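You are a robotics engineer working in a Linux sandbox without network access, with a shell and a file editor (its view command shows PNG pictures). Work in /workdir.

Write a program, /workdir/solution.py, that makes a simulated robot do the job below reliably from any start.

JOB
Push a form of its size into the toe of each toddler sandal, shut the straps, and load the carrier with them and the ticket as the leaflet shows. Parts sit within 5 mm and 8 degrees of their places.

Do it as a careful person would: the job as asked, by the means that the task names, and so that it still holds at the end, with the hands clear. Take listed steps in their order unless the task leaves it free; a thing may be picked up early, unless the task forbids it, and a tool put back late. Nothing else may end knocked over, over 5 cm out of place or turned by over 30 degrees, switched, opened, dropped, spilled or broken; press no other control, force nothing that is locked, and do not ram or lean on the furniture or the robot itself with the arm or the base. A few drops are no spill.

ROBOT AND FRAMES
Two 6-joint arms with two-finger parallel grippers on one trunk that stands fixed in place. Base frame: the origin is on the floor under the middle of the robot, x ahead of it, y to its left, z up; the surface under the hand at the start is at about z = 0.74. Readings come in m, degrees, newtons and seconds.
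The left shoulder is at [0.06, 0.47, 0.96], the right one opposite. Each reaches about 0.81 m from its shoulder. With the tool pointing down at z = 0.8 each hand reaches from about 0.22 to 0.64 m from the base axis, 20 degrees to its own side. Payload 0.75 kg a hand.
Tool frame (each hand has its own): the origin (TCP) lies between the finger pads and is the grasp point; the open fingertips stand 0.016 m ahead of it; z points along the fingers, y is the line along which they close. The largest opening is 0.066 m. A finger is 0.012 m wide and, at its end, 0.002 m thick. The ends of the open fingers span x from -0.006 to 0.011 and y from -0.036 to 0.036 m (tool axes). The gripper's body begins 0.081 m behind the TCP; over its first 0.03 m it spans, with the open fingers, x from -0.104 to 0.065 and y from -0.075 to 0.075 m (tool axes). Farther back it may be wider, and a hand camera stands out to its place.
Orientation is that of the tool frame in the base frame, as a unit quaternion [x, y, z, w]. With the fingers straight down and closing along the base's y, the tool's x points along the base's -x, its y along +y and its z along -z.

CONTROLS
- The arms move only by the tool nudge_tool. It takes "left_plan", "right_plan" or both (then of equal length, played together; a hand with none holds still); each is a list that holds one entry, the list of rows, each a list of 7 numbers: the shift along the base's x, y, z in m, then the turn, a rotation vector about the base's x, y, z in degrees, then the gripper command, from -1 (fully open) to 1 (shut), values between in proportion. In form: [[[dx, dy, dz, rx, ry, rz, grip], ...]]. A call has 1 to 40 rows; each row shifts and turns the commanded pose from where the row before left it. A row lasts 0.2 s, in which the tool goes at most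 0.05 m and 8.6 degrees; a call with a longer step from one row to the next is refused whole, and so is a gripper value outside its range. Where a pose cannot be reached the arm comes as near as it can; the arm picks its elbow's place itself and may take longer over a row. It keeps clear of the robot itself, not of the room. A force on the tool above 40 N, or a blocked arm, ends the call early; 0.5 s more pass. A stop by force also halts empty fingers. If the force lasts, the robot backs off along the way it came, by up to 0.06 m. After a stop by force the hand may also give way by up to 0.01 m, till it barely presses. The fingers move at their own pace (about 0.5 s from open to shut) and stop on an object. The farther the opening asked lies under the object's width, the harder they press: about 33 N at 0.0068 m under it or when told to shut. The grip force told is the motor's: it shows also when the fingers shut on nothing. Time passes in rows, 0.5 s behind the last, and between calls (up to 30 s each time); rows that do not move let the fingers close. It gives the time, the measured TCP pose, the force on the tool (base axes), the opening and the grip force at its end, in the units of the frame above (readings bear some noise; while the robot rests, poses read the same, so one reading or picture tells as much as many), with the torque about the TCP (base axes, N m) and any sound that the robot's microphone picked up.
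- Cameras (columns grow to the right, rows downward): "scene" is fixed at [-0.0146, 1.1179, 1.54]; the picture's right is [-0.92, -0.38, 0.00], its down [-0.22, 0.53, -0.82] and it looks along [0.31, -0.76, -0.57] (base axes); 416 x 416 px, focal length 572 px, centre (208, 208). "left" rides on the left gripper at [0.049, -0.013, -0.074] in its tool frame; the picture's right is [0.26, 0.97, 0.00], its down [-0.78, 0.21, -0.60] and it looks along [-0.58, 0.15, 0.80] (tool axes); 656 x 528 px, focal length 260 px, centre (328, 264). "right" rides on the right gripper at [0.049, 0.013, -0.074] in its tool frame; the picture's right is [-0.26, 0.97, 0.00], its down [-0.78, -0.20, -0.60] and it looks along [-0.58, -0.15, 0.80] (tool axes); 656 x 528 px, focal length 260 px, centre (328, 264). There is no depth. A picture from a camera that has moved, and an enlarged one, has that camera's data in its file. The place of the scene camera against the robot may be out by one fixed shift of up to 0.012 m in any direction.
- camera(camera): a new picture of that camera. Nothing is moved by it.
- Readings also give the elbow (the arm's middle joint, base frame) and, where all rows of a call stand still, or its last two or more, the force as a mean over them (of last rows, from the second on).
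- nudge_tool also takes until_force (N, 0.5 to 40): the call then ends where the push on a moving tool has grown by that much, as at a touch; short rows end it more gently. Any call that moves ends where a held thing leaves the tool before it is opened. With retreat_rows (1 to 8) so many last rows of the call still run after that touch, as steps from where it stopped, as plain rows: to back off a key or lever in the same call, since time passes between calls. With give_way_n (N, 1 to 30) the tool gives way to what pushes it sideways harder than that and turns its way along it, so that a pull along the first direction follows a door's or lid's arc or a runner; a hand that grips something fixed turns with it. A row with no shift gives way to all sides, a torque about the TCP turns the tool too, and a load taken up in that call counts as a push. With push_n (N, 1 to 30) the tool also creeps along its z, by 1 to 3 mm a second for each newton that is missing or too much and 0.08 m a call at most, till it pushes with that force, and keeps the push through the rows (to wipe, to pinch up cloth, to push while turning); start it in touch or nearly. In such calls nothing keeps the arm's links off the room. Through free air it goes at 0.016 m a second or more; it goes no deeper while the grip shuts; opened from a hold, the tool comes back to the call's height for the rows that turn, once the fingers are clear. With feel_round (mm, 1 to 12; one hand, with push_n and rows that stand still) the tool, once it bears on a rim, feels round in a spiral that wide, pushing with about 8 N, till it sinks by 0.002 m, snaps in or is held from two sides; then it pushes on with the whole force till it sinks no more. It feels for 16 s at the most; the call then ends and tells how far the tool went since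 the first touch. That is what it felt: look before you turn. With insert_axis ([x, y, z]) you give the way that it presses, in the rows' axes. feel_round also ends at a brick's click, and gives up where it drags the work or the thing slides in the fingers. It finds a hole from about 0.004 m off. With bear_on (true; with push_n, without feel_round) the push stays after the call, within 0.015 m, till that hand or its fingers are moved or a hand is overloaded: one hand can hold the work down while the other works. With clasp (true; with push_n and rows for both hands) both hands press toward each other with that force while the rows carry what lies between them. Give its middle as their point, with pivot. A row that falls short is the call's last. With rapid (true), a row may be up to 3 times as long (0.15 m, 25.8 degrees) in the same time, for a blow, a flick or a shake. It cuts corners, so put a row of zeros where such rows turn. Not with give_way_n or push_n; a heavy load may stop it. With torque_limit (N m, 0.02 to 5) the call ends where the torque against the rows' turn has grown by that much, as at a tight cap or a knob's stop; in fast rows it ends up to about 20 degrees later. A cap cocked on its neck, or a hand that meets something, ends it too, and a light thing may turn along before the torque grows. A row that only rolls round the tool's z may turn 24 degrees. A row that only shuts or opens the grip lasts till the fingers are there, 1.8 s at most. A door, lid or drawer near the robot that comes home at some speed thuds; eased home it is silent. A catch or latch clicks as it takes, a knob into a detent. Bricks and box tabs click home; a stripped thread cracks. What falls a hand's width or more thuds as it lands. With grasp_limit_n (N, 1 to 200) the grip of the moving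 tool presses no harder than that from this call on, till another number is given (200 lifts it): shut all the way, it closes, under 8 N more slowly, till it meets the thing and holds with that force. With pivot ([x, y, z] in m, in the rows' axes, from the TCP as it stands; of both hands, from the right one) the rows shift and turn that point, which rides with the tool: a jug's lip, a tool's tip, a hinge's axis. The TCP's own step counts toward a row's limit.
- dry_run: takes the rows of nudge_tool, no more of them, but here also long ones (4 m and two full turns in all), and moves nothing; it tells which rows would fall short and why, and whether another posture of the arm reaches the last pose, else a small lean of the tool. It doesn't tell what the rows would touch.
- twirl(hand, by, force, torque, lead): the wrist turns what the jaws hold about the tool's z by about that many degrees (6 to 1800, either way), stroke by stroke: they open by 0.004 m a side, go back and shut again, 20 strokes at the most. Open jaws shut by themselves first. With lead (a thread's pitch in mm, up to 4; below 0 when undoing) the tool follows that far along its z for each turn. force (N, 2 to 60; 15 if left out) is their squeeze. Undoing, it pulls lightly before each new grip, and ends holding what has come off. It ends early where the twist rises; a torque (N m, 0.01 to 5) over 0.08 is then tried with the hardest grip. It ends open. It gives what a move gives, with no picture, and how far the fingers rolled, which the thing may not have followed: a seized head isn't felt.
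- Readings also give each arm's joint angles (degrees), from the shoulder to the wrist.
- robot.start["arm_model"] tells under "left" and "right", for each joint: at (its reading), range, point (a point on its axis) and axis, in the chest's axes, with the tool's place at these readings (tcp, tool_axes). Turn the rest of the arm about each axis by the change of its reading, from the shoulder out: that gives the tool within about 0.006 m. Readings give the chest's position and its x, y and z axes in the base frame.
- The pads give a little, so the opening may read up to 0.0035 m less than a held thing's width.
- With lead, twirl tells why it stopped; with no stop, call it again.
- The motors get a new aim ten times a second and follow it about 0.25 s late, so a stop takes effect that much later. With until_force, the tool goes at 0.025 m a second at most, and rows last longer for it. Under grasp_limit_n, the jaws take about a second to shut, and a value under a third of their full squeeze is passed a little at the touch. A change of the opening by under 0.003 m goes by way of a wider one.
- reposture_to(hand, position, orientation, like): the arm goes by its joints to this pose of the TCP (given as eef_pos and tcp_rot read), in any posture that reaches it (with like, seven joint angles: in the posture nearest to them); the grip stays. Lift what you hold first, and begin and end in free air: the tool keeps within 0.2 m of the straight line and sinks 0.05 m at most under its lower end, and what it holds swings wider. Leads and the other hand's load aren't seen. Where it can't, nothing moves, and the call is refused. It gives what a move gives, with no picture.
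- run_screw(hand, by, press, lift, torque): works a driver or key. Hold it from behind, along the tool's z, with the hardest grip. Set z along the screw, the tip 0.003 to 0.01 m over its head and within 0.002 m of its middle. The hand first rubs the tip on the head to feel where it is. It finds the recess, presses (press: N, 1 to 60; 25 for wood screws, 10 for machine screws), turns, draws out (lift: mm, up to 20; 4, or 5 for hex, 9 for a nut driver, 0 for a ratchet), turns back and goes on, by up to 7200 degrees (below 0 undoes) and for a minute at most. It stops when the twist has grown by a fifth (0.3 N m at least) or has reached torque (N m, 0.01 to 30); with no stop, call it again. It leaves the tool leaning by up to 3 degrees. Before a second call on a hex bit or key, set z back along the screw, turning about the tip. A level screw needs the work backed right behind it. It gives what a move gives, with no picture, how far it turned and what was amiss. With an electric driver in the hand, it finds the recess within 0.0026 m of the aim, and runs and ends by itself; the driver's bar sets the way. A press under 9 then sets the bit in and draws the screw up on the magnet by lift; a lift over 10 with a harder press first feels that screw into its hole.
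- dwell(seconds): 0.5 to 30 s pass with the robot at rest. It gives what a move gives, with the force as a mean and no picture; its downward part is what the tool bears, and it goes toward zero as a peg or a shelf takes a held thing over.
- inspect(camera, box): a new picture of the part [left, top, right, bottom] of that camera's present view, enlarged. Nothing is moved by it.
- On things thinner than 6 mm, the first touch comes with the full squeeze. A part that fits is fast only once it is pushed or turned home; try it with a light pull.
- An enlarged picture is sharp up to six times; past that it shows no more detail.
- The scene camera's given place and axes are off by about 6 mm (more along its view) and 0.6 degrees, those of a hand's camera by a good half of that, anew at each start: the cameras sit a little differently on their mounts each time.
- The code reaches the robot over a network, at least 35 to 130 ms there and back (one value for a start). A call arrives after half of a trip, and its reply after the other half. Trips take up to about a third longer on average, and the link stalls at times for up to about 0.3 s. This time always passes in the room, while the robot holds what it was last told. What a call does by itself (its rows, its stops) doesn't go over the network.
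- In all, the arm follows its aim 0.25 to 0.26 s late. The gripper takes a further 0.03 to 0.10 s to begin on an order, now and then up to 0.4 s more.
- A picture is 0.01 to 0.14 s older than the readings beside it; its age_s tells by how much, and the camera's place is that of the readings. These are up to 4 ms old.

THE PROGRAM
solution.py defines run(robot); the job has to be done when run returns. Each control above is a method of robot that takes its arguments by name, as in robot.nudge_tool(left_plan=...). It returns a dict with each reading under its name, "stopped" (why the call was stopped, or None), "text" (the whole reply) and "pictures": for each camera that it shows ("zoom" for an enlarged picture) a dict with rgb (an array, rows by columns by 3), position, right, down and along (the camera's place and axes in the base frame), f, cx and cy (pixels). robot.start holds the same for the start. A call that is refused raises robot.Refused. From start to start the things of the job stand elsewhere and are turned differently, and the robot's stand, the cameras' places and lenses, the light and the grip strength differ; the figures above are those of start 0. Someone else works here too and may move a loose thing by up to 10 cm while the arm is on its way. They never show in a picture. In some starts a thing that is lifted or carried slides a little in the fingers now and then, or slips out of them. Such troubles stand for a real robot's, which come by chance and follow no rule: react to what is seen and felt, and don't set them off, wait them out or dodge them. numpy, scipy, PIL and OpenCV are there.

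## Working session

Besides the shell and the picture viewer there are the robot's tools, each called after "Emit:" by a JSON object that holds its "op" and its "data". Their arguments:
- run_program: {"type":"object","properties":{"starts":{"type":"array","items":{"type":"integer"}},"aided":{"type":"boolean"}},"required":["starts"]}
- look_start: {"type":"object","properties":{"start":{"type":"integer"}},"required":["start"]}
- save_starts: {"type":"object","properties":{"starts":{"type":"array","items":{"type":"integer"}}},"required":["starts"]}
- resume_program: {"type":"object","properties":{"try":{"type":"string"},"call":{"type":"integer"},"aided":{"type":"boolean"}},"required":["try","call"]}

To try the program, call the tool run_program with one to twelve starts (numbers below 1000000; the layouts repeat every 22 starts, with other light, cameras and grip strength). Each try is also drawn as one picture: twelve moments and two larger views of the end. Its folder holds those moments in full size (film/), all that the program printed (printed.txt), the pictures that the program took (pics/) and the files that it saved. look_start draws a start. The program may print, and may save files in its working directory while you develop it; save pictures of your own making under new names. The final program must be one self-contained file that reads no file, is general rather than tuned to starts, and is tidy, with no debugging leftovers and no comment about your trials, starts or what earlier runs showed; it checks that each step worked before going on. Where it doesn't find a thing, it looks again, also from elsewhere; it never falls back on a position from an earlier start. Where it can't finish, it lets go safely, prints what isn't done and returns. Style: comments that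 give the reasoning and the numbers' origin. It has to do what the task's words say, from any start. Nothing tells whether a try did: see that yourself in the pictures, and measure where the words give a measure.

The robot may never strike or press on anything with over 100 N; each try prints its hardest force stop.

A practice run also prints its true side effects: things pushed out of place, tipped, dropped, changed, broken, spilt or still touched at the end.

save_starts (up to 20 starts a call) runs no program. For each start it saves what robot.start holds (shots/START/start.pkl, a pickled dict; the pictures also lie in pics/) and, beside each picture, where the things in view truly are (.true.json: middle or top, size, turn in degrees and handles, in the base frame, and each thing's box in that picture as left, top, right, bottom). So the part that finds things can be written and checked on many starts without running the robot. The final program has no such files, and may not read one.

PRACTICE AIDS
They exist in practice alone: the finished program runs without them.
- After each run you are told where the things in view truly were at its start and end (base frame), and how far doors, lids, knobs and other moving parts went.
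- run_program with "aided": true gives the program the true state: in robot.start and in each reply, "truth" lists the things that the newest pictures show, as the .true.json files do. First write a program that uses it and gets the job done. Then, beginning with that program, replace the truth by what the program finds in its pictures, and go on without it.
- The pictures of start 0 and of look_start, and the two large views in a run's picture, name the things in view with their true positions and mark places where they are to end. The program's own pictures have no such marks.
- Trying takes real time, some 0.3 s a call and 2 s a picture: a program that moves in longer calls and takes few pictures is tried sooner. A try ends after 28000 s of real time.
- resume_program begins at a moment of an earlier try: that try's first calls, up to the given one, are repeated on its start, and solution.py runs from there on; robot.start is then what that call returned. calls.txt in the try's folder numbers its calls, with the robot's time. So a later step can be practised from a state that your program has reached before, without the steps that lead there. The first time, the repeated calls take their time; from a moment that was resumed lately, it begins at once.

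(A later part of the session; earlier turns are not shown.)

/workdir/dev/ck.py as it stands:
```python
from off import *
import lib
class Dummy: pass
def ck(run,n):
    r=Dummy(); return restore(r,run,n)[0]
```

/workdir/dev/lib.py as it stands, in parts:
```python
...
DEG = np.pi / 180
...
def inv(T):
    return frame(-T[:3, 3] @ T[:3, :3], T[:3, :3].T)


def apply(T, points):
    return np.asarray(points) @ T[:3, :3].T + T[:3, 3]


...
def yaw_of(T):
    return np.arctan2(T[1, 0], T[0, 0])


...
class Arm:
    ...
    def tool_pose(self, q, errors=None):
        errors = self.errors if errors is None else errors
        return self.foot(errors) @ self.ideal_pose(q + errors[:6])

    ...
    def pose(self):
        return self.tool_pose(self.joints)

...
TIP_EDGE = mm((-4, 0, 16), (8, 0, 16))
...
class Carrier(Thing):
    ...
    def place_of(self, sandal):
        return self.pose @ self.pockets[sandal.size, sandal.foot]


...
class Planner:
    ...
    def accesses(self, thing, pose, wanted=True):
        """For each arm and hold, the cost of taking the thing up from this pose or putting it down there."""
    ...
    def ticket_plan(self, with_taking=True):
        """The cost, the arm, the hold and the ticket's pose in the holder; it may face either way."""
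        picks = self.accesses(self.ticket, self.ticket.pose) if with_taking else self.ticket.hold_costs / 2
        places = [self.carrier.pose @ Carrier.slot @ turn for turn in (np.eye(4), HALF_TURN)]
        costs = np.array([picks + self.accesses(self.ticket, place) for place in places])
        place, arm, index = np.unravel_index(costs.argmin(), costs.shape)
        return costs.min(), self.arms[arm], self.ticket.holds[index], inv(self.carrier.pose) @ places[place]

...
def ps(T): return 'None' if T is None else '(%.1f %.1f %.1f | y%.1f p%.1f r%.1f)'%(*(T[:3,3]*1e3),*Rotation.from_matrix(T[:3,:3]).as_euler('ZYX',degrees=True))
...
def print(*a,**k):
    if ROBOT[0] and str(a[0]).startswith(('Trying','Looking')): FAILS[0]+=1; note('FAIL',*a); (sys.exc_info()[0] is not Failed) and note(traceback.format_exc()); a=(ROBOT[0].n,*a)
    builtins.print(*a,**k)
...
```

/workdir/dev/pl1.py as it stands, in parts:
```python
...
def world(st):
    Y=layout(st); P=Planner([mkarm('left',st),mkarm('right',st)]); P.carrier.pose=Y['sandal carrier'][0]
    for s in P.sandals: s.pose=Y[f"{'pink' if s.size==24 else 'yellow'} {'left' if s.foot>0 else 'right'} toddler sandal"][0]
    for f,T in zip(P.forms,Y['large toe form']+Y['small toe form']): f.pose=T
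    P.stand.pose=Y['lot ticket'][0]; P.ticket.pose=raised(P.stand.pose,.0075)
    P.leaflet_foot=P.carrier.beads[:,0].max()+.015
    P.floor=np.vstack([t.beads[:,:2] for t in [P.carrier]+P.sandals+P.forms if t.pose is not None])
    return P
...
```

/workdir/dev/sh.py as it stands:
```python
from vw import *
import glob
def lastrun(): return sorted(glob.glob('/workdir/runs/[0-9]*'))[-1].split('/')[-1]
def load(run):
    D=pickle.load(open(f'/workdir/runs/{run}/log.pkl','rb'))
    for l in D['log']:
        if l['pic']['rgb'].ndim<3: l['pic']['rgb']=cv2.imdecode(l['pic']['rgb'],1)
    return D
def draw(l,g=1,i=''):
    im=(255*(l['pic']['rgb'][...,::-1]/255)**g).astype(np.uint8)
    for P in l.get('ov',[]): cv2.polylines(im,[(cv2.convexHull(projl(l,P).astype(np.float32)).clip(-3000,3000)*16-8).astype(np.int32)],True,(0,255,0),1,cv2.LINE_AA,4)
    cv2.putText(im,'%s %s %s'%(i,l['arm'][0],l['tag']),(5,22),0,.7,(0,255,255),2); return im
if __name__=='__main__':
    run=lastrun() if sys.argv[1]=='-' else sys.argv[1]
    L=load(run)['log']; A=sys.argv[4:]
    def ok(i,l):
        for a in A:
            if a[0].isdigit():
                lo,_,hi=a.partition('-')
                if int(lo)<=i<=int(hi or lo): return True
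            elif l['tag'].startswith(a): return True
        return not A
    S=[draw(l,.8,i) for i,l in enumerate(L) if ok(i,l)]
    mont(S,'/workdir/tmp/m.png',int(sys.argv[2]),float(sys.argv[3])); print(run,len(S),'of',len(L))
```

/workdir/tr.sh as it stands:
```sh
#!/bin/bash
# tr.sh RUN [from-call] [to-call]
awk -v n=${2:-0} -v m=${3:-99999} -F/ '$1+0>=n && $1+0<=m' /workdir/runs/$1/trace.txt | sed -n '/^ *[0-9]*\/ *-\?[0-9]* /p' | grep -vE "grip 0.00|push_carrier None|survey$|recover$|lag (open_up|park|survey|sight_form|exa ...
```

```bash
cd /workdir && cat src/p4_shapes.py; ./tr.sh 056_start3 95 140 | cut -c1-130
```

```text
# ---------------------------------------------------------------- shapes

# Things are modelled as unions of convex parts. The numbers (mm) were fitted to outlines in
# calibrated close-ups of size 24; size 21 is the same shape, scaled by the ratio of the lengths.
SCALE = {24: 1.0, 21: 0.895}
FOOTBED = 12.5
BALL = unit(np.array([p for p in itertools.product((-1.0, 0.0, 1.0), repeat=3) if any(p)]))


def rounded(first, last, count, *fullness):
    """An arc of the unit circle, squared off the more the farther `fullness` is above 2."""
    angles = np.linspace(first, last, count) * DEG
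    arc = np.c_[np.cos(angles), np.sin(angles)]
    return np.sign(arc) * np.abs(arc) ** (2 / np.array(fullness))


def mirrored(points):
    return np.vstack([points, points[::-1] * (1, -1, 1)])


def dome(rim, heights, arch, base):
    """Copies of an arch, stood on the points (x, half width) of a rim."""
    return np.array([(x, width * y, base + height * z) for (x, width), height in zip(rim, heights) for y, z in arch])


# The padded edge of the heel wall, from its front end to the middle of the back.
COLLAR = CubicSpline(range(-3, 4), [(-35.5, 33.4, 46.2), (-58.3, 27.2, 45.3), (-70.5, 17.8, 48.1), (-75.7, 0, 54.6),
                                    (-70.5, -17.8, 48.1), (-58.3, -27.2, 45.3), (-35.5, -33.4, 46.2)])
VAMP_EDGE = 23.6


def sandal_parts(size, foot):
    """Sole, toe cap and three pieces of the heel wall. x points to the toe; foot is 1 for left and -1 for right."""
    rim = np.r_[rounded(0, 90, 15, 3.2, 2.7) * (61.5, 36.2), rounded(95, 180, 15, 2.7, 2.85) * (101.3, 36.2)] + (19.9, 0)
    sole = mirrored(np.vstack([at_height(rim, 0.6), at_height(rim, 13.6)]))
    cap = rounded(0, 90, 12, 3.2, 2.7)
    heights = (36.8 - 11.2 * cap[:, 0]) * cap[:, 1] ** 0.7
    toe = dome(cap * (57.2, 35.5) + (VAMP_EDGE, 0), heights, rounded(0, 180, 13, 3.65, 2.2), 13.6)
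    top = COLLAR(np.linspace(-3, 3, 13))
    bottom = at_height(top * (1.113, 0.98, 1) + (4.1, 0, 0), 16.6)
    heel = [(np.r_[top[k:k + 5], bottom[k:k + 5]][:, None] + 3 * BALL).reshape(-1, 3) for k in (0, 4, 8)]
    for part in sole, toe:      # the toe is drawn toward the inner side
        part[:, 1] -= foot * 4.8 * np.clip((part[:, 0] - 19) / 62.4, 0, 1) ** 2.35
    return [part * SCALE[size] * MM for part in (sole, toe, *heel)]


# The strap is a stiff band on a hinge at the sandal's inner side; its line is given across the sandal, as it stands open.
HINGE, STRAP_OPEN, STRAP_EDGES = np.array([36.0, 21.0]), 95 * DEG, (-2.0, 19.5)
STRAP_LINE = np.array([(36, 21), (52, 21), (68, 27), (79, 42), (82, 58), (77, 75), (62, 88), (45, 89)])
STRAP_TAB = (42, 97)


def strap_points(size, foot, angle, line=STRAP_LINE):
    """Points of the strap's middle line, with the strap open by this angle."""
    across = (line - HINGE) @ rot(2, STRAP_OPEN - angle)[:2, :2].T + HINGE
    return np.c_[np.full(len(line), np.mean(STRAP_EDGES)), across * (-foot, 1)] * SCALE[size] * MM


def strap_parts(size, foot, angle):
    line = strap_points(size, foot, angle)
    edges = box(np.subtract(STRAP_EDGES, np.mean(STRAP_EDGES)) * SCALE[size], (-1, 1), (-1, 1)) * MM
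    return [(line[k:k + 2, None] + edges).reshape(-1, 3) for k in range(len(line) - 1)]


FORM_HALF_LENGTH, FORM_HEIGHT, FORM_FOOT = 37.5, 34.5, 20.4     # its rim ends FORM_FOOT behind its middle
FORM_HOME = 40      # where its middle is in the sandal once its nose has met the end of the toe


def strips(shell, width):
    """A shell, given as arches one behind the other, cut lengthwise into convex parts."""
    return [shell[:, k:k + width + 1].reshape(-1, 3) for k in range(0, shell.shape[1] - 1, width)]


def form_shell(size):
    """x points to the form's nose; its open rear, 2.4 mm thick, leans back to the lip."""
    nose = rounded(0, 90, 12, 2.2)
    arch = np.array([(1, 0), (0.61, 0.65), (0.48, 0.85), (0.31, 0.96), (0, 1)])
    arch = np.r_[arch, arch[-2::-1] * (-1, 1)]
    front = dome(nose * (43.5, 25.6) - (6, 0), (29.4 - 6.6 * nose[:, 0]) * nose[:, 1] ** 0.62, arch, 0)
    rear = np.c_[-FORM_FOOT - (FORM_HALF_LENGTH - FORM_FOOT) * arch[:, 1], arch * (25.6, FORM_HEIGHT)]
    return np.vstack([front, rear * (1, 0.91, 0.93), rear]).reshape(-1, len(arch), 3) * SCALE[size] * MM


FORM_LABEL = np.array([(x, y, z - 0.022 * y * y) for x, z in [(-36.3, 34.5), (-26.6, 33)] for y in (-8, -4, 0, 4, 8)])


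# A finger's cross-section (mm, tool axes) by the height above the TCP, measured in side views:
# height, least x, greatest x, inner face and outer face from half the opening.
FINGER = np.array([(-16, -4, 8, 0, 2), (0, -10, 11, 1.4, 8.5), (20, -19, 16, 3, 19.5), (30, -23, 19, 4, 25),
                   (45, -30, 27, 5, 27), (70, -30, 27, 5, 27)], float)


def finger_parts(opening):
    points = np.vstack([box((x0, x1), (inner, outer), [-h]) for h, x0, x1, inner, outer in FINGER]) * MM
    return [(points + (0, opening / 2, 0)) * (1, side, 1) for side in (1, -1)]
 95/ 25 lag put_down<fetch [-0.6 0.3 2. ] [ 0.2 0.1 -0. ] op 0.0495
 97/ 25 pick right form 24 (-2.0 0 13.3 y180.0 p20.0 r180.0)
 102/ 26 sight pick form 24 d (-0.2 -0.3 0.1 y-0.3 p0 r-0.1) score 1.19 1.19
 106/ 26 grip 0.051
 107/ 26 grip 0.051
 107/ 26 carry 76 [ 27 37 39 42 42 38 38 38 38 38 38 42 28 57 115 114 112 110 110] cpu 0.6
 109/ 26 grip 0.051
 110/ 27 fit sight_held<insert_form form 24 d (1.4 1.7 -0.6 y1.4 p-0.1 r1.5) share 0.73 len 0.25
 112/ 27 lag move<insert_form [-0.8 -0.3 -5.1] [-0.2 0.4 -0. ] op 0.051
 117/ 27 lag insert_form<attempt [ 0.5 -0.6 0.5] [-0.1 -0.2 -0.2] op 0.051
 117/ 27 grip 0.051
 119/ 27 ## push the form home in the sandal 24 L
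 119/ 27 push_form sandal 24 L
 125/ 29 sight sight_form sandal 24 L d (-0.7 1.3 0 y-0.1.0) score 1.23 1.23
 125/ 29 form (-9.7 -5.2 12.5 y-4.2) score 0.65 0.01 -0.23 true (-10.2 -3.8 1.0) y-3 tilt 0
 125/ 29 shove sandal 24 L form 24 0.0040
 129/ 29 lag shove<push_form [ 2.8 -1.9 3.4] [ 0.1 -0.7 -0.1] op 0.0042
 136/ 31 sight sight_form sandal 24 L d (1.8 -0.3 0 y0.1) score 1.34 1.34
 136/ 31 form (41.3 -5.8 12.5 y-10.7 p0.0 r0) score 0.08 0.22 0.58 true (40.9 -3.5 1.0) y-10 tilt 0
 136/ 31 straighten sandal 24 L form 24
 140/ 31 lag straighten<push_form [ 0.1 -0.8 0.6] [-0.1 -0.1 -0.1] op 0.0001
```

```bash
cd /workdir/dev && export OMP_NUM_THREADS=1 && cat ../src/p2_arm.py
```

```text
# ---------------------------------------------------------------- the arms

# Link sizes, worked out from robot.start["arm_model"]; the upper arm is cranked.
UPPER_ARM, CRANK, FOREARM, HAND = 0.30585, 11.23 * DEG, 0.3, 0.1997
JOINTS = [0, 1, 3, 4, 5, 6]         # the third of the seven readings is a dummy
# Working range of the joints: some degrees inside their stops, and away from the straight
# elbow and the straight wrist, where small steps of the tool need large ones of the joints.
JOINT_LOW = np.array([-120, -60, 22, -150, 10, -168]) * DEG
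JOINT_HIGH = np.array([120, 68, 145, 150, 120, 168]) * DEG
# Expected size of the errors that calibration solves for, in the order of Arm.errors:
# joint zeros, camera shift and turn on its mount, shift and tilt of the arm's foot.
ERROR_SIZES = np.r_[np.array([1.5, 1.5, 1.5, 4, 2, 2]) * DEG, [4 * MM] * 3, [0.4 * DEG] * 3,
                    [5 * MM] * 3, [0.4 * DEG] * 2]
# The joints are soft: they sag under the arm's weight (per N m) and stick inside a band
# (at no load, and per N m). Measured by stepping each joint to and fro in free air.
SAG = np.array([0, 0.17, 0.095, 0.65, 0.35, 0]) * DEG
STICK = np.array([0.2, 0.6, 0.57, 0.1, 0.22, 0.28]) * DEG
STICK_PER_LOAD = np.array([0, 0.085, 0, 0, 0, 0]) * DEG
SCATTER = np.repeat([0.8 * MM, 0.2 * DEG], 3)       # of the tool's pose, when all that is made up for
ROW_SHIFT, ROW_TURN = 0.049, 8.4 * DEG      # just inside what one row may do
FULL_OPENING = 0.066
# The hand behind the fingers (mm, tool axes), measured in pictures of one hand taken by the other:
# rail, camera, camera bracket, motor, wrist. Each is grown by 4 mm, since it swings more than the tips do.
HAND_BODY = [box((x0 - 4, x1 + 4), (-y - 4, y + 4), (4 - near, -4 - far)) * MM for x0, x1, y, near, far in [
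    (-30, 22, 75, 68, 90), (22, 66, 25, 62, 100), (-120, -42, 25, 92, 145), (-42, 28, 32, 90, 200), (-45, 45, 45, 160, 245)]]
# The robot keeps its hands off its own platform; dry runs put that limit at x = 0.172 and z = 0.84.
PLATFORM_FRONT, PLATFORM_TOP = 0.178, 0.848
HAND_PROBES = np.unique(np.vstack([(part[:, None] + part).reshape(-1, 3) / 2 for part in HAND_BODY[:3]]), axis=0)


class Arm:
    """One arm: calibrated kinematics, and moves that make up for sag and friction.

    Poses are true tool poses in the table's frame; joint angles are as the motors read them.
    """

    def __init__(self, robot, name):
        self.robot, self.name, self.reply = robot, name, robot.start
        self.side = 1 if name == "left" else -1
        model = robot.start["arm_model"][name]
        self.shoulder = np.add(robot.start["chest position"], model["point"][1])
        self.errors = np.zeros(len(ERROR_SIZES))
        self.joints = np.array(model["at"])[JOINTS] * DEG
        self.mount = inv(self.ideal_pose(self.joints)) @ stated_camera_pose(robot.start["pictures"][name])
        self.wanted = self.joints.copy()
        self.command = self.ideal_pose(self.joints - SAG * self.weight_torques(self.joints))
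        self.slack = np.zeros(6)            # the side of its friction band that each joint is on, -1 to 1
        self.stick = STICK.copy()
        # Covariance of the errors of the two things that are learnt on the way: command and stick.
        self.doubt = np.diag(np.r_[5 * SCATTER, [0.1 * DEG] * 6] ** 2)
        self.grip = -1.0
        self.clicks = 0                     # heard during this arm's moves
        self.whites = []                    # the table's colour in this hand's pictures

    # -- kinematics

    def links(self, q):
        """Elbow, wrist and the orientations of shoulder, forearm, wrist and tool."""
        s = -self.side
        turret = rot(2, s * q[0])
        elbow = self.shoulder + UPPER_ARM * turret @ rot(1, q[1] + CRANK)[:, 2]
        forearm = turret @ rot(1, q[1] + q[2]) @ rot(2, s * q[3])
        tool = forearm @ rot(1, q[4]) @ rot(2, s * q[5])
        return elbow, elbow + FOREARM * forearm[:, 2], turret, forearm, tool

    def ideal_pose(self, q):
        _, wrist, _, _, tool = self.links(q)
        return frame(wrist + HAND * tool[:, 2], tool)

    def ideal_joints(self, T):
        """Inverse of ideal_pose with the elbow up, for a pose or an array of them; NaN when out of reach."""
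        s = -self.side
        x, y, z = np.moveaxis(T[..., :3, 3] - HAND * T[..., :3, 2] - self.shoulder, -1, 0)
        cosine = (x * x + y * y + z * z - UPPER_ARM ** 2 - FOREARM ** 2) / (2 * UPPER_ARM * FOREARM)
        bend, azimuth = np.arccos(np.where(np.abs(cosine) <= 1, cosine, np.nan)), np.arctan2(y, x)
        upper = np.arctan2(np.hypot(x, y), z) - np.arctan2(FOREARM * np.sin(bend), UPPER_ARM + FOREARM * cosine)
        ca, sa, cp, sp = np.cos(azimuth), np.sin(azimuth), np.cos(upper + bend), np.sin(upper + bend)
        forearm = np.array([[ca * cp, sa * cp, -sp], [-sa, ca, 0 * ca], [ca * sp, sa * sp, cp]])
        M = np.einsum("ij...,...jk->ik...", forearm, T[..., :3, :3])
        return np.stack([s * azimuth, upper - CRANK, bend + CRANK, s * np.arctan2(M[1, 2], M[0, 2]),
                         np.arccos(np.clip(M[2, 2], -1, 1)), s * np.arctan2(M[2, 1], -M[2, 0])], axis=-1)

    def foot(self, errors):
        tilt = exp_rot([errors[15], errors[16], 0])
        return frame(self.shoulder + errors[12:15] - tilt @ self.shoulder, tilt)

    def tool_pose(self, q, errors=None):
        errors = self.errors if errors is None else errors
        return self.foot(errors) @ self.ideal_pose(q + errors[:6])

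    def camera_mount(self, errors=None):
        errors = self.errors if errors is None else errors
        return frame(self.mount[:3, 3] + errors[6:9], exp_rot(errors[9:12]) @ self.mount[:3, :3])

    def camera_pose(self, q, errors=None):
        return self.tool_pose(q, errors) @ self.camera_mount(errors)

    def solve(self, poses):
        """Joint readings that put the tool at the poses."""
        return self.ideal_joints(inv(self.foot(self.errors)) @ poses) - self.errors[:6]

    def margin(self, poses):
        """How far the joints are inside their working range at the poses; negative outside it.

        Near the platform, 2 mm of room count as a degree.
        """
        poses = np.asarray(poses)
        q = self.solve(poses)
        margin = np.array(np.nan_to_num(np.minimum(q - JOINT_LOW, JOINT_HIGH - q).min(axis=-1), nan=-1.0))
        near = (margin > -5 * DEG) & (poses[..., 0, 3] < PLATFORM_FRONT + 0.2)
        x, z = (poses[near][:, k, :3] @ HAND_PROBES.T + poses[near][:, k, 3:] for k in (0, 2))
        margin[near] = np.minimum(margin[near], np.maximum(x - PLATFORM_FRONT, z - PLATFORM_TOP).min(axis=1) / (2 * MM) * DEG)
        return margin

    def weight_torques(self, q):
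        """Gravity's torque on each joint, from rough link masses (the scale is absorbed in SAG)."""
        elbow, wrist, turret, forearm, tool = self.links(q)
        hand = (0.9, wrist + tool @ (-0.01, 0, 0.09))
        lower = (0.75, elbow + 0.6 * (wrist - elbow))
        upper = (0.8, self.shoulder + 0.7 * (elbow - self.shoulder))

        def about(axis, point, *loads):
            lever = sum(mass * (centre - point) for mass, centre in loads)
            return 9.81 * (axis[1] * lever[0] - axis[0] * lever[1])

        return np.array([0, about(turret[:, 1], self.shoulder, upper, lower, hand),
                         about(turret[:, 1], elbow, lower, hand), about(-self.side * forearm[:, 2], wrist, hand),
                         about(forearm[:, 1], wrist, hand), 0])

    # -- readings

    @property
    def pose(self):
        return self.tool_pose(self.joints)

    @property
    def goal(self):
        """Where the last move was meant to end."""
        return self.tool_pose(self.wanted)

    @property
    def opening(self):
        return self.reply[self.name + "_opening"]

    def take_reading(self, reply):
        self.reply = reply
        self.clicks += any("heard" in line and "click" in line for line in reply["text"].splitlines())
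        coarse = np.array(reply[self.name + "_joint angles"])[JOINTS] * DEG
        # The position is told more finely than the joint angles, so the angles are worked back from it.
        q = self.ideal_joints(frame(reply[self.name + "_eef_pos"], self.ideal_pose(coarse)[:3, :3]))
        self.joints = q if np.abs(q - coarse).max() < 1 * DEG else coarse

    # -- moves

    def send(self, commands, **options):
        """Play commanded poses, one a row, split where a row would be too long."""
        rows, last = [], self.command
        for T in commands:
            shift, turn = T[:3, 3] - last[:3, 3], log_rot(T[:3, :3] @ last[:3, :3].T)
            parts = int(max(np.linalg.norm(shift) / ROW_SHIFT, np.linalg.norm(turn) / ROW_TURN)) + 1
            rows += [[*(shift / parts).tolist(), *(turn / parts / DEG).tolist(), self.grip]] * parts
            last = T
        self.command = last
        for first in range(0, len(rows), 40):
            try:
                reply = self.robot.nudge_tool(**{self.name + "_plan": [rows[first:first + 40]]}, **options)
            except self.robot.Refused as refusal:
                reply = dict(self.reply, stopped=str(refusal), text="")
            self.take_reading(reply)
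            if reply["stopped"] or "out of reach" in reply["text"]:
                self.rebase()
                raise Failed(f"the {self.name} arm was stopped: {reply['stopped'] or 'out of reach'}")

    def rebase(self):
        """After a stop the robot holds about the pose that it reads; the next free move tells how nearly."""
        self.command = self.ideal_pose(self.joints)
        self.wanted, self.slack = self.joints.copy(), np.zeros(6)
        self.doubt[:6, :6] += np.diag((15 * SCATTER) ** 2)

    def lead(self, q):
        """The joint command that brings the joints to q: ahead by the sag and by the friction band."""
        load = self.weight_torques(q)
        return q - SAG * load + self.slack * (self.stick + STICK_PER_LOAD * np.abs(load))

    def follow(self, path, free=True, band=1.0):
        """Run through joint angles, one set a row. In free air the lag that is left over is learnt."""
        commands, last = [], self.joints
        for q in path:
            self.slack = np.clip(self.slack + (q - last) / (0.04 * DEG), -band, band)
            commands.append(self.ideal_pose(self.lead(q)))
            last = q
        self.wanted = last
        self.send(commands + commands[-1:])
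        if free:
            self.learn()

    def learn(self):
        """One step of a Kalman filter on the tool's miss, which errors of command and stick add up to."""
        wanted = self.ideal_pose(self.wanted)
        per_joint = [difference(self.ideal_pose(self.wanted + 1e-4 * step), wanted) / 1e-4 for step in np.eye(6)]
        slopes = np.c_[np.eye(6), -np.transpose(per_joint) * self.slack]
        self.doubt[:6, :6] += np.diag((0.5 * SCATTER) ** 2)
        spread = slopes @ self.doubt @ slopes.T + np.diag(SCATTER ** 2)
        miss = difference(self.ideal_pose(self.joints), wanted)
        # A miss of over three standard deviations is likelier a touch, so it counts the less the larger it is.
        spread *= max(miss @ np.linalg.solve(spread, miss) / 9, 1)
        gain = self.doubt @ slopes.T @ np.linalg.inv(spread)
        x = gain @ miss
        self.command = frame(self.command[:3, 3] + x[:3], exp_rot(x[3:6]) @ self.command[:3, :3])
        self.stick += x[6:]
        self.doubt -= gain @ slopes @ self.doubt

    def settle(self, tolerance):
        """Close in on the goal until the tool is within the tolerance; its height counts half."""
        misses = []
        for _ in range(7):
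            miss = difference(self.pose, self.goal)
            if np.linalg.norm(miss * (1, 1, 0.5, 0.05, 0.05, 0.1)) < tolerance:
                break
            # In free air a miss stays under 8 mm and does not last. Any other is a touch: pushing on would lean on something.
            misses.append(miss[:3])
            if np.linalg.norm(miss[:3]) > 0.012 or len(misses) > 2 and min(misses[-3:] @ unit(miss[:3])) > 0.0045:
                raise Failed(f"something is in the way of the {self.name} hand")
            self.follow([self.wanted], band=0.75)       # a joint that is led across its whole band overshoots

    def straight_path(self, last, poses, step):
        rows = []
        for T in poses:
            distance, angle = gap(last, T)
            count = int(max(distance / step, angle / min(8 * step, 7 * DEG))) + 1
            rows += [between(last, T, (k + 1) / count) for k in range(count)]
            last = T
        if self.margin(rows).min() < -2 * DEG:
            raise Failed(f"the {self.name} arm cannot reach along its way")
        return list(self.solve(rows))

    def move(self, *poses, step=0.02, tolerance=None, free=True):
        """Straight lines through the poses, `step` metres a row."""
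        self.follow(self.straight_path(self.goal, poses, step), free)
        if tolerance:
            self.settle(tolerance)

    def joint_path(self, start, end, step=0.035):
        """Joint angles blended from start to end, easing in and out."""
        swing = np.abs(end - start)
        count = int(max(swing @ (0.6, 0.6, 0.4, 0.15, 0.2, 0) / step, np.linalg.norm(swing[2:]) / (6.5 * DEG))) + 3
        speeds = np.minimum(np.minimum(np.arange(count), np.arange(count)[::-1]) + 1, 3)
        return [start + share * (end - start) for share in np.cumsum(speeds) / speeds.sum()]

    def swing(self, T):
        """By the joints to T; only for poses high above the table."""
        if self.margin(T) < 0:
            raise Failed(f"the {self.name} arm cannot reach its lookout")
        self.follow(self.joint_path(self.wanted, self.solve(T)))

    def set_opening(self, opening, **options):
        self.grip = float(np.clip(1 - 2 * opening / FULL_OPENING, -1, 1))
        self.send([self.command] * 3, **options)
```

```bash
cd /workdir/dev && export OMP_NUM_THREADS=1 && cat > t3.py <<'E'
from ck import *
j=ck('056_start3',193); s=j.sandals[0]; D=load('056_start3')
for l in D['lags']:
    if 'straighten' in l['tag'] and l['n']<193:
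        a=[a for a in j.arms if a.name==l['arm']][0]
        T=inv(s.pose)@a.tool_pose(l['q']); print(l['n'],l['tag'],l['arm'],ps(T),'tips',(apply(T,TIP_EDGE)*1e3).round().tolist(),'z',T[:3,2].round(2),'y',T[:3,1].round(2))
E
python3 t3.py; python3 sh.py 056_start3 4 0.7 30-41
```

```text
138 reach_down<straighten right (5.2 25.4 92.5 | y0.1 p10.1 r-180.0) tips [[-2.0, 25.0, 77.0], [10.0, 25.0, 75.0]] z [-0.18 -0.   -0.98] y [ 0. -1. -0.]
139 reach_down<straighten right (5.2 25.3 72.0 | y0.0 p10.0 r-180.0) tips [[-1.0, 25.0, 57.0], [10.0, 25.0, 55.0]] z [-0.17  0.   -0.98] y [ 0. -1. -0.]
140 straighten<push_form right (5.1 16.1 55.8 | y0.1 p10.0 r-179.9) tips [[-2.0, 16.0, 41.0], [10.0, 16.0, 39.0]] z [-0.17  0.   -0.98] y [ 0. -1. -0.]
141 straighten<push_form right (4.3 25.4 92.9 | y0.3 p9.9 r180.0) tips [[-2.0, 25.0, 78.0], [9.0, 25.0, 76.0]] z [-0.17 -0.   -0.99] y [ 0.01 -1.    0.  ]
150 reach_down<straighten right (11.1 -22.9 92.0 | y90.1 p20.0 r-179.9) tips [[11.0, -32.0, 78.0], [11.0, -21.0, 74.0]] z [-0.   -0.34 -0.94] y [ 1.  0. -0.]
151 reach_down<straighten right (10.4 -22.9 72.7 | y90.3 p20.0 r-179.7) tips [[10.0, -32.0, 59.0], [10.0, -21.0, 55.0]] z [-0.   -0.34 -0.94] y [ 1.    0.   -0.01]
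152 straighten<push_form right (10.4 -8.0 56.1 | y89.8 p20.1 r179.9) tips [[10.0, -17.0, 42.0], [10.0, -6.0, 38.0]] z [ 0.   -0.34 -0.94] y [ 1. -0.  0.]
153 straighten<push_form right (10.8 -23.4 92.4 | y90.4 p20.1 r-179.9) tips [[11.0, -33.0, 79.0], [11.0, -21.0, 75.0]] z [ 0.   -0.34 -0.94] y [ 1.    0.01 -0.  ]
161 reach_down<straighten right (5.9 37.9 92.7 | y-0.1 p9.8 r180.0) tips [[-1.0, 38.0, 78.0], [11.0, 38.0, 76.0]] z [-0.17 -0.   -0.99] y [-0. -1.  0.]
162 reach_down<straighten right (5.6 37.6 73.3 | y-0.3 p9.9 r180.0) tips [[-1.0, 38.0, 58.0], [11.0, 38.0, 56.0]] z [-0.17  0.   -0.99] y [-0. -1.  0.]
163 straighten<push_form right (4.3 19.0 56.4 | y0.2 p10.0 r-179.8) tips [[-2.0, 19.0, 41.0], [9.0, 19.0, 39.0]] z [-0.17  0.   -0.98] y [ 0. -1. -0.]
164 straighten<push_form right (5.8 36.6 92.6 | y0.1 p10.0 r-179.9) tips [[-1.0, 37.0, 78.0], [11.0, 37.0, 75.0]] z [-0.17  0.   -0.98] y [ 0. -1. -0.]
172 reach_down<straighten right (5.5 28.5 91.6 | y-0.1 p10.1 r180.0) tips [[-1.0, 29.0, 77.0], [11.0, 29.0, 74.0]] z [-0.18  0.   -0.98] y [-0. -1.  0.]
173 reach_down<straighten right (5.7 26.3 72.0 | y0.3 p10.0 r-179.9) tips [[-1.0, 26.0, 57.0], [11.0, 26.0, 55.0]] z [-0.17  0.   -0.98] y [ 0. -1. -0.]
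174 straighten<push_form right (5.5 14.9 55.9 | y0.4 p10.0 r-179.8) tips [[-1.0, 15.0, 41.0], [11.0, 15.0, 39.0]] z [-0.17  0.   -0.98] y [ 0.01 -1.   -0.  ]
175 straighten<push_form right (5.1 26.5 93.6 | y0.1 p9.9 r179.9) tips [[-2.0, 26.0, 78.0], [10.0, 26.0, 76.0]] z [-0.17 -0.   -0.99] y [ 0. -1.  0.]
184 reach_down<straighten right (10.3 -24.0 91.8 | y89.9 p19.8 r-179.9) tips [[10.0, -33.0, 78.0], [10.0, -22.0, 74.0]] z [-0.   -0.34 -0.94] y [ 1. -0. -0.]
185 reach_down<straighten right (10.0 -23.8 72.8 | y90.4 p20.4 r-179.8) tips [[10.0, -33.0, 59.0], [10.0, -22.0, 55.0]] z [-0.   -0.35 -0.94] y [ 1.    0.01 -0.  ]
186 straighten<push_form right (11.2 -8.4 56.4 | y90.2 p20.1 r179.7) tips [[11.0, -18.0, 43.0], [11.0, -6.0, 39.0]] z [ 0.01 -0.34 -0.94] y [1. 0. 0.]
187 straighten<push_form right (10.1 -25.4 94.1 | y90.2 p20.2 r179.9) tips [[10.0, -35.0, 81.0], [10.0, -23.0, 76.0]] z [ 0.   -0.35 -0.94] y [1. 0. 0.]
056_start3 12 of 144
```

View /workdir/tmp/m.png

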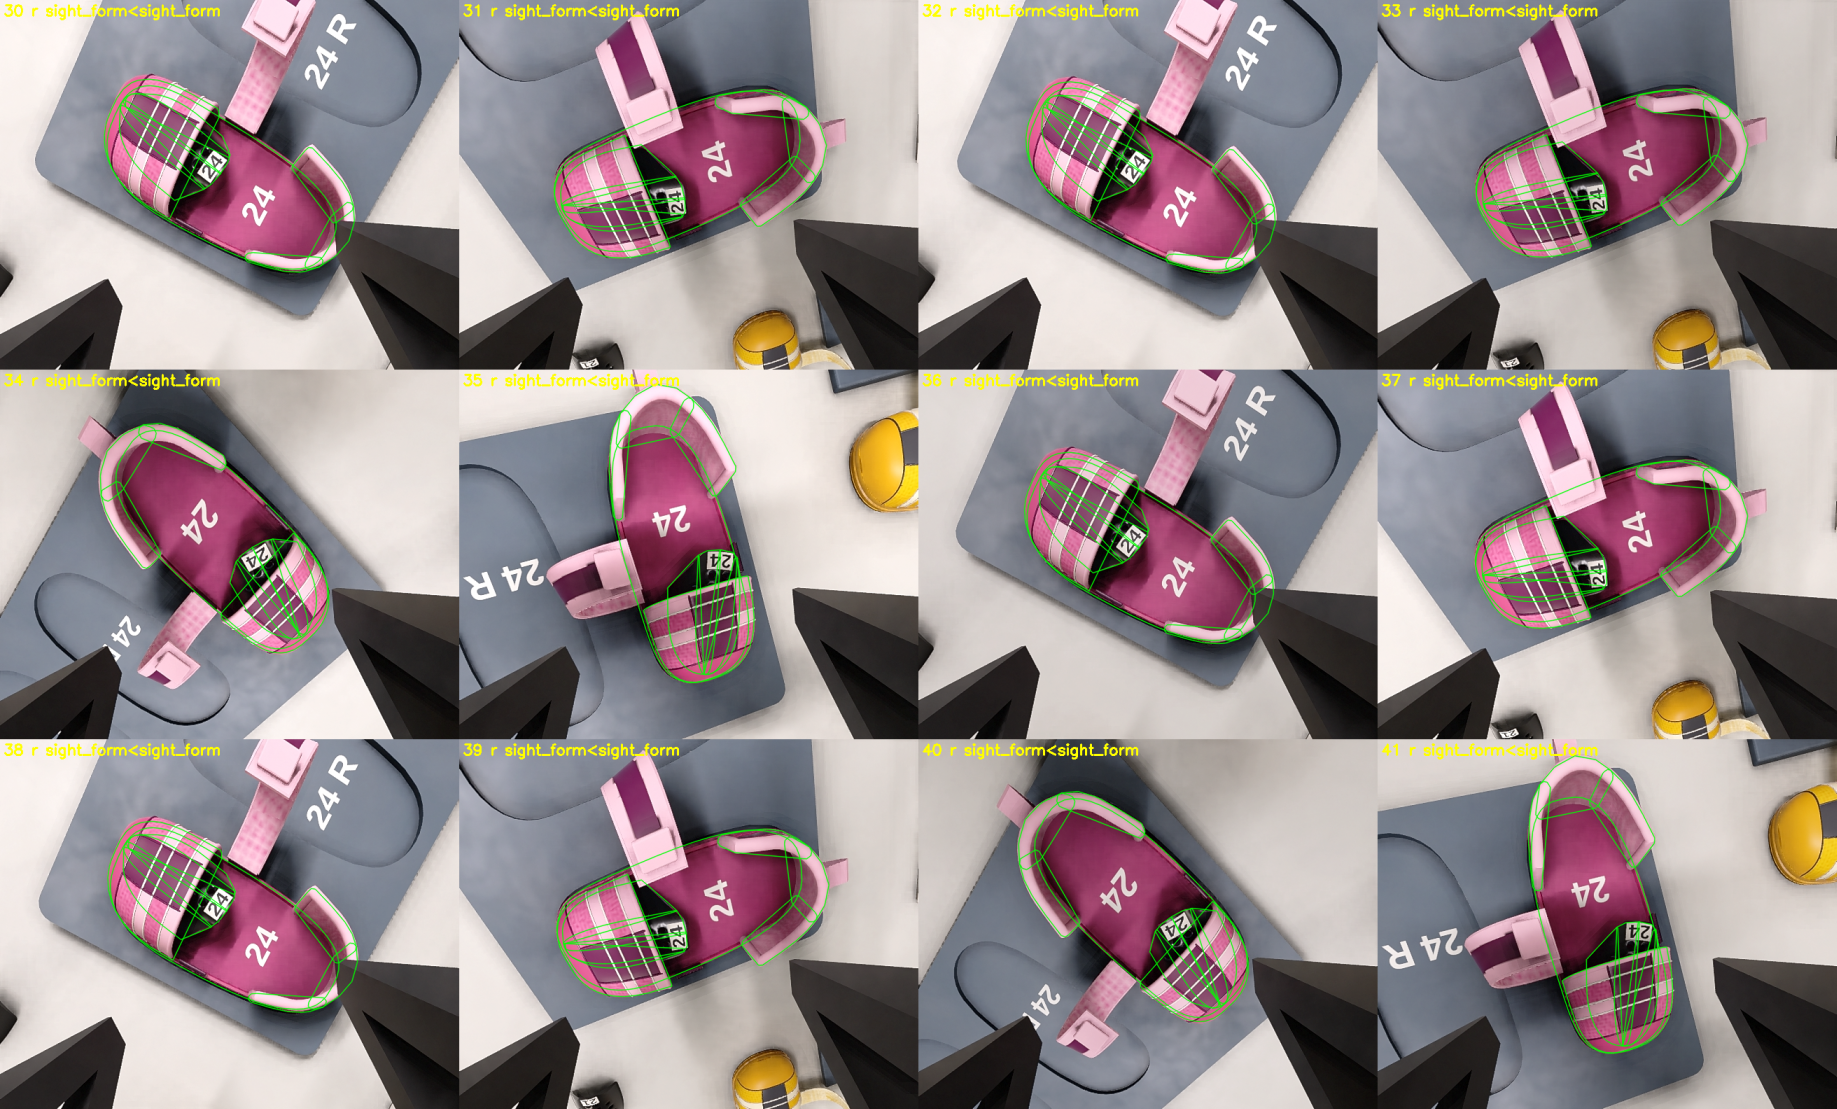

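```bash
cd /workdir && python3 - <<'E'
import sys; sys.path.insert(0,'dev'); from ed import *
print(open('dev/ed.py').read())
E
cd dev; export OMP_NUM_THREADS=1; (python3 pl1.py 3 > ../tmp/p3.txt &) ; python3 pl1.py 20; sleep 5; cat ../tmp/p3.txt; cat st3.py; ../tr.sh 056_start12 520 700 | grep -vE "track_carrier|load \[" | cut -c1-130 | head -50
```

```text
def sub(f,a,b,n=1):
    f='/workdir/'+f; s=open(f).read(); assert s.count(a)>=1,(f,a); open(f,'w').write(s.replace(a,b) if n==0 else s.replace(a,b,n))
def span(f,a,b,new):
    f='/workdir/'+f; s=open(f).read(); i=s.index(a); j=s.index(b,i+1) if b else len(s); open(f,'w').write(s[:i]+new+s[j:])

20 24 L  0.5 r0.9 | ins4.4 l10.8L20>(0.34 0.03p) r5.2L15 push1.5 strap0.0
20 24 R  1.4 l2.7 | 13.1 SHIFT[   0. -100.] | ins4.2 l11.5L25>(0.49 0.34p) l4.8L20 push2.6 strap0.2
20 21 L  0.3 r5.3>(0.29 0.03) l0.7 | ins6.7 l13.6L-30t>(0.34 0.13p) l8.5L20 push1.7 strap0.0
20 21 R  0.2 l0.7 | ins6.8 l19.7L-30t>(0.39 0.34p) l9.1L10t push1.7 strap0.0
20 ticket inf shift [0. 0.] -> inf (1.6 -0.9 51.7 | y150.0 p10.0 r-180.0); total [   0. -100.] back 0.0  174s
 3 24 L  1.4 r2.8 | ins4.8 r11.6L-20t>(0.41 -0.08p) r5.3L20 push3.6 strap0.2
 3 24 R  3.0 l5.7 | 123.0 SHIFT[ 12. -50.] | ins6.9 l12.8L-30t>(0.39 0.10p) l7.5L5t push8.1 strap0.5
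 3 21 L  1.5 r7.3>(0.32 0.13) l2.6 | ins11.4 l18.0L-30t push4.1 strap0.0
 3 21 R  0.4 l0.7 | ins6.8 r16.3L-30t>(0.40 -0.05p) l9.3L10t push1.9 strap0.0
 3 ticket inf shift [19. 75.] -> 1.0 (0.0 0.0 62.0 | y180.0 p40.0 r180.0); total [31. 25.] back inf  129s
from pl1 import *
P=world(12)
for s in P.sandals: s.pose=P.carrier.place_of(s); s.strap=0; P.load.append(s)
P.forms=[]
P.move_carrier(P.carrier.pose@frame(mm(0,-50,0)))
for L in 25,50,90:
  for sl in 0,-.25:
    for w in 1,-1:
        sh=mm(sl,w,0)*L; c=P.carrier_stroke(sh)[0]
        with P.supposing():
            P.move_carrier(P.carrier.pose@frame(sh)); print(L,sl,w,'stroke %.1f'%c,'cost %.1f'%P.ticket_cost(),P.best_shifts(P.ticket_cost,4,1))
 525/ 86 sight sight_form sandal 21 R d (0 0.4 0 y0.1) score 1.09 1.09
 525/ 86 form (37.0 0.4 11.2 y4.3 p0.0 r0) score 0.20 0.20 0.73 true (36.0 -0.2 0) y3 tilt 0
 525/ 86 ## shut the strap of the sandal 21 R
 525/ 86 shut_strap sandal 21 R
 527/ 86 lag reach_down<shut_strap [-1.1 -0.7 -4.7] [-0.2 0.4 -0.2] op 0
 529/ 86 lag shut_strap<attempt [-0.1 -1.3 0.6] [ 0.1 -0.3 -0.1] op 0
 530/ 86 SOUND heard: click
 530/ 86 lag shut_strap<attempt [ 0.6 -1.1 0.7] [-0. -0.3 -0.2] op 0
 537/ 88 sight examine sandal 21 R d (0.2 -1.1 1.4 y0.3 p-0.4 r-0.1) score 1.27 1.27
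 537/ 88 strap 0 [0]
 537/ 88 off (1.4 -0.9 1.4 y0.1 p-0.4 r-0.1)
 537/ 88 fit is_seated<is_seated carrier d (0 0.1 0.6 y0.0 p0.4 r0.1) share 0.86 len 1.25
 537/ 88 ## put the ticket into its holder
 537/ 88 load_ticket
 540/ 89 lag sight_ticket<sight_stand [-1. -0.4 -4.1] [-0.2 0.4 -0.3] op 0.0655
 541/ 90 sight sight_stand ticket stand d (0.1 3.6 0 y1.3.0) score 1.10 1.10
 541/ 90 sight sight_stand ticket d (-0.2 -0.4 -0.8 y0.1 p0.4 r0.2) score 1.53 1.53
 541/ 90 push_carrier [ -25. -100. 0.]
 547/ 90 lag push_carrier<make_easy [ 2.2 6.5 -2.3] [0.6 0.2 0.2] op 0.0659
 548/ 90 lag push_carrier<make_easy [ 0.7 6. -1.9] [0.4 0.2 0.1] op 0.0659
 552/ 91 move_stand right (0 19.1 74.4 y90.0 p50.0 r-180.0) (721.3 -219.1 740.0 y147.9.0)
 552/ 91 pick right ticket stand (0 19.1 74.4 y90.0 p50.0 r-180.0)
 557/ 92 sight pick ticket stand d (-2.4 4.0 0 y2.4.0) score 0.86 0.85
 559/ 93 sight pick ticket stand d (-0.3 -0.2 0 y-0.1.0) score 0.82 0.82
 562/ 93 lag pick<move_stand [1.2 1. 4.7] [ 0.3 -0.7 0.1] op 0.02
 567/ 93 lag move_stand<load_ticket [0.1 0.7 2. ] [ 0.1 -0.1 0.2] op 0.0014
 573/ 93 lag sight_ticket<sight_stand [-0.3 -1. -4.4] [-0.3 0.1 0.1] op 0.0658
 576/ 95 sight sight_stand ticket stand d (-0.1 -6.1 0 y0.4) score 1.16 1.16
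 576/ 95 sight sight_stand ticket d (-0.2 0.3 -1.8 y0.0 p-0.5 r-0.2) score 1.56 1.52
 576/ 95 pick right ticket (-5.8 -2.7 63.6 y25.0 p50.0 r180.0)
 578/ 96 sight pick ticket d (-0.1 1.2 0 y-0.3 p0.0 r0) score 1.39 1.39
 584/ 96 FAIL Trying to put the ticket into its holder: the ticket is not between the fingers.
 602/102 lag check_carrier<survey [-0.6 1.5 -5.8] [ 0.6 0.5 -0.2] op 0.0659
 603/103 ## put the ticket into its holder
 603/103 load_ticket
 610/105 sight sight_stand ticket stand d (-2.0 -0.9 0 y-0.3) score 0.91 0.91
 610/105 sight sight_stand ticket d (0 -0.4 -1.5 y0.4 p-0.3 r0.3) score 1.53 1.53
 610/105 FAIL Trying to put the ticket into its holder: no hand can bring the ticket to its holder.
 627/111 lag check_carrier<survey [-1.8 0.9 -5.5] [0.3 0.6 0.2] op 0.0659
 628/112 ## put the ticket into its holder
 628/112 load_ticket
 635/114 sight sight_stand ticket stand d (-1.3 2.8 0 y-1.0) score 0.93 0.93
 635/114 sight sight_stand ticket d (0.1 -0.5 -1.7 y0.3 p-0.4 r0.3) score 1.51 1.50
 635/114 FAIL Trying to put the ticket into its holder: no hand can bring the ticket to its holder.
 652/120 lag check_carrier<survey [-1.4 0.6 -9.9] [0.3 0.5 0.3] op 0.0659
 653/121 ## put the ticket into its holder
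 653/121 load_ticket
 660/123 sight sight_stand ticket stand d (-2.4 -5.2 0 y0.8) score 0.93 0.93
 660/123 sight sight_stand ticket d (0.1 -0.3 -1.3 y0.3 p-0.3 r0.3) score 1.55 1.55
 660/123 FAIL Trying to put the ticket into its holder: no hand can bring the ticket to its holder.
```

```bash
cd /workdir/dev; export OMP_NUM_THREADS=1; cat > tk1.py <<'E'
from pl1 import *
for st in range(22):
    P=world(st)
    for s in P.sandals: s.pose=P.carrier.place_of(s); s.strap=0; P.load.append(s)
    P.forms=[]
    y=(yaw_of(P.stand.pose)/DEG+90)%180-90
    pk=P.accesses(P.ticket,P.ticket.pose); 
    sl=P.carrier.pose@Carrier.slot
    print('%2d carrier %4.0f %4.0f %4.0f slot %4.0f %4.0f stand %4.0f %4.0f %4.0f | pick %.1f place %.1f both %.1f'%(st,*P.carrier.pose[:2,3]*1e3,yaw_of(P.carrier.pose)/DEG,*sl[:2,3]*1e3,*P.stand.pose[:2,3]*1e3,y,pk.min(),P.ticket_plan(False)[0],P.ticket_plan()[0]),'shoulder',P.arms[1].shoulder)
E
python3 tk1.py; tail -3 ../runs/055_start20/printed.txt; tail -3 ../runs/055_start3/printed.txt
```

```text
 0 carrier  554   85    0 slot  644  -23 stand  741 -185   32 | pick 0.8 place 7.8 both inf shoulder [ 0.0599 -0.47    0.96  ]
 1 carrier  585   23    3 slot  681  -80 stand  737 -292    5 | pick 0.3 place 4.0 both 4.5 shoulder [ 0.06   -0.4701  0.9599]
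 2 carrier  542  -53    5 slot  641 -153 stand  676 -394   23 | pick 0.3 place 0.2 both 0.5 shoulder [ 0.06   -0.4701  0.96  ]
 3 carrier  525   10 -177 slot  429  113 stand  667 -333    5 | pick 0.3 place 0.2 both 5.0 shoulder [ 0.0599 -0.4699  0.96  ]
 4 carrier  584   13   -8 slot  658 -107 stand  782 -310   28 | pick 1.0 place 1.2 both 5.6 shoulder [ 0.06   -0.47    0.9602]
 5 carrier  584   20   -7 slot  660  -98 stand  575 -313  -31 | pick 0.2 place 1.8 both 1.9 shoulder [ 0.06   -0.4701  0.9599]
 6 carrier  531  -95    2 slot  625 -200 stand  616 -460   36 | pick 0.2 place 0.2 both 0.4 shoulder [ 0.0601 -0.4701  0.96  ]
 7 carrier  535   38   -6 slot  613  -79 stand  699 -248  -10 | pick 0.3 place 0.6 both 0.8 shoulder [ 0.0602 -0.47    0.96  ]
 8 carrier  529   26    2 slot  623  -79 stand  689 -251  -35 | pick 0.8 place 0.4 both 1.3 shoulder [ 0.06   -0.4699  0.96  ]
 9 carrier  556  -55    3 slot  652 -158 stand  744 -322  -33 | pick 1.2 place 0.2 both 2.3 shoulder [ 0.06 -0.47  0.96]
10 carrier  511  130    0 slot  601   22 stand  649 -228  -19 | pick 0.2 place 1.5 both 9.9 shoulder [ 0.06   -0.4699  0.96  ]
11 carrier  555   -9   -5 slot  635 -125 stand  697 -396   25 | pick 0.2 place 0.3 both 0.5 shoulder [ 0.0599 -0.4699  0.9599]
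12 carrier  564  116    7 slot  667   20 stand  727 -188  -32 | pick 6.0 place inf both inf shoulder [ 0.0601 -0.4699  0.9599]
13 carrier  520   17    2 slot  614  -88 stand  731 -297   37 | pick 0.3 place 0.3 both 0.6 shoulder [ 0.0601 -0.4701  0.96  ]
14 carrier  548  -50    4 slot  645 -152 stand  740 -372   13 | pick 0.2 place 0.2 both 0.5 shoulder [ 0.06   -0.4698  0.9602]
15 carrier  511  -70    0 slot  601 -178 stand  674 -365  -10 | pick 0.2 place 0.2 both 0.4 shoulder [ 0.0599 -0.4697  0.9599]
16 carrier  550    6   -3 slot  634 -107 stand  731 -313    4 | pick 0.3 place 0.4 both 0.6 shoulder [ 0.06   -0.4699  0.96  ]
17 carrier  599 -161    0 slot  689 -269 stand  699 -472   20 | pick 0.2 place 0.2 both 0.4 shoulder [ 0.0599 -0.4702  0.9599]
18 carrier  536   18   -4 slot  618  -96 stand  669 -265   31 | pick 0.2 place 0.3 both 0.6 shoulder [ 0.0601 -0.4699  0.9599]
19 carrier  500   31    0 slot  590  -77 stand  738 -294   20 | pick 0.3 place 0.2 both 0.6 shoulder [ 0.0601 -0.4699  0.96  ]
20 carrier  462   20 -179 slot  370  127 stand  685 -209  -12 | pick 0.3 place 0.2 both 2.5 shoulder [ 0.0601 -0.4699  0.9599]
21 carrier  523   42   -2 slot  609  -69 stand  736 -228    5 | pick 0.5 place 0.5 both 1.2 shoulder [ 0.06   -0.4701  0.9598]
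667 Trying to put the ticket into its holder: the ticket does not stand in its holder.
FAILED RuntimeError('too many failures')
calls 685 pics 143 cpu 356
340 Trying to put a form into the sandal 24 R: no hand can bring the form 24 to its place.
FAILED RuntimeError('too many failures')
calls 358 pics 90 cpu 317
```

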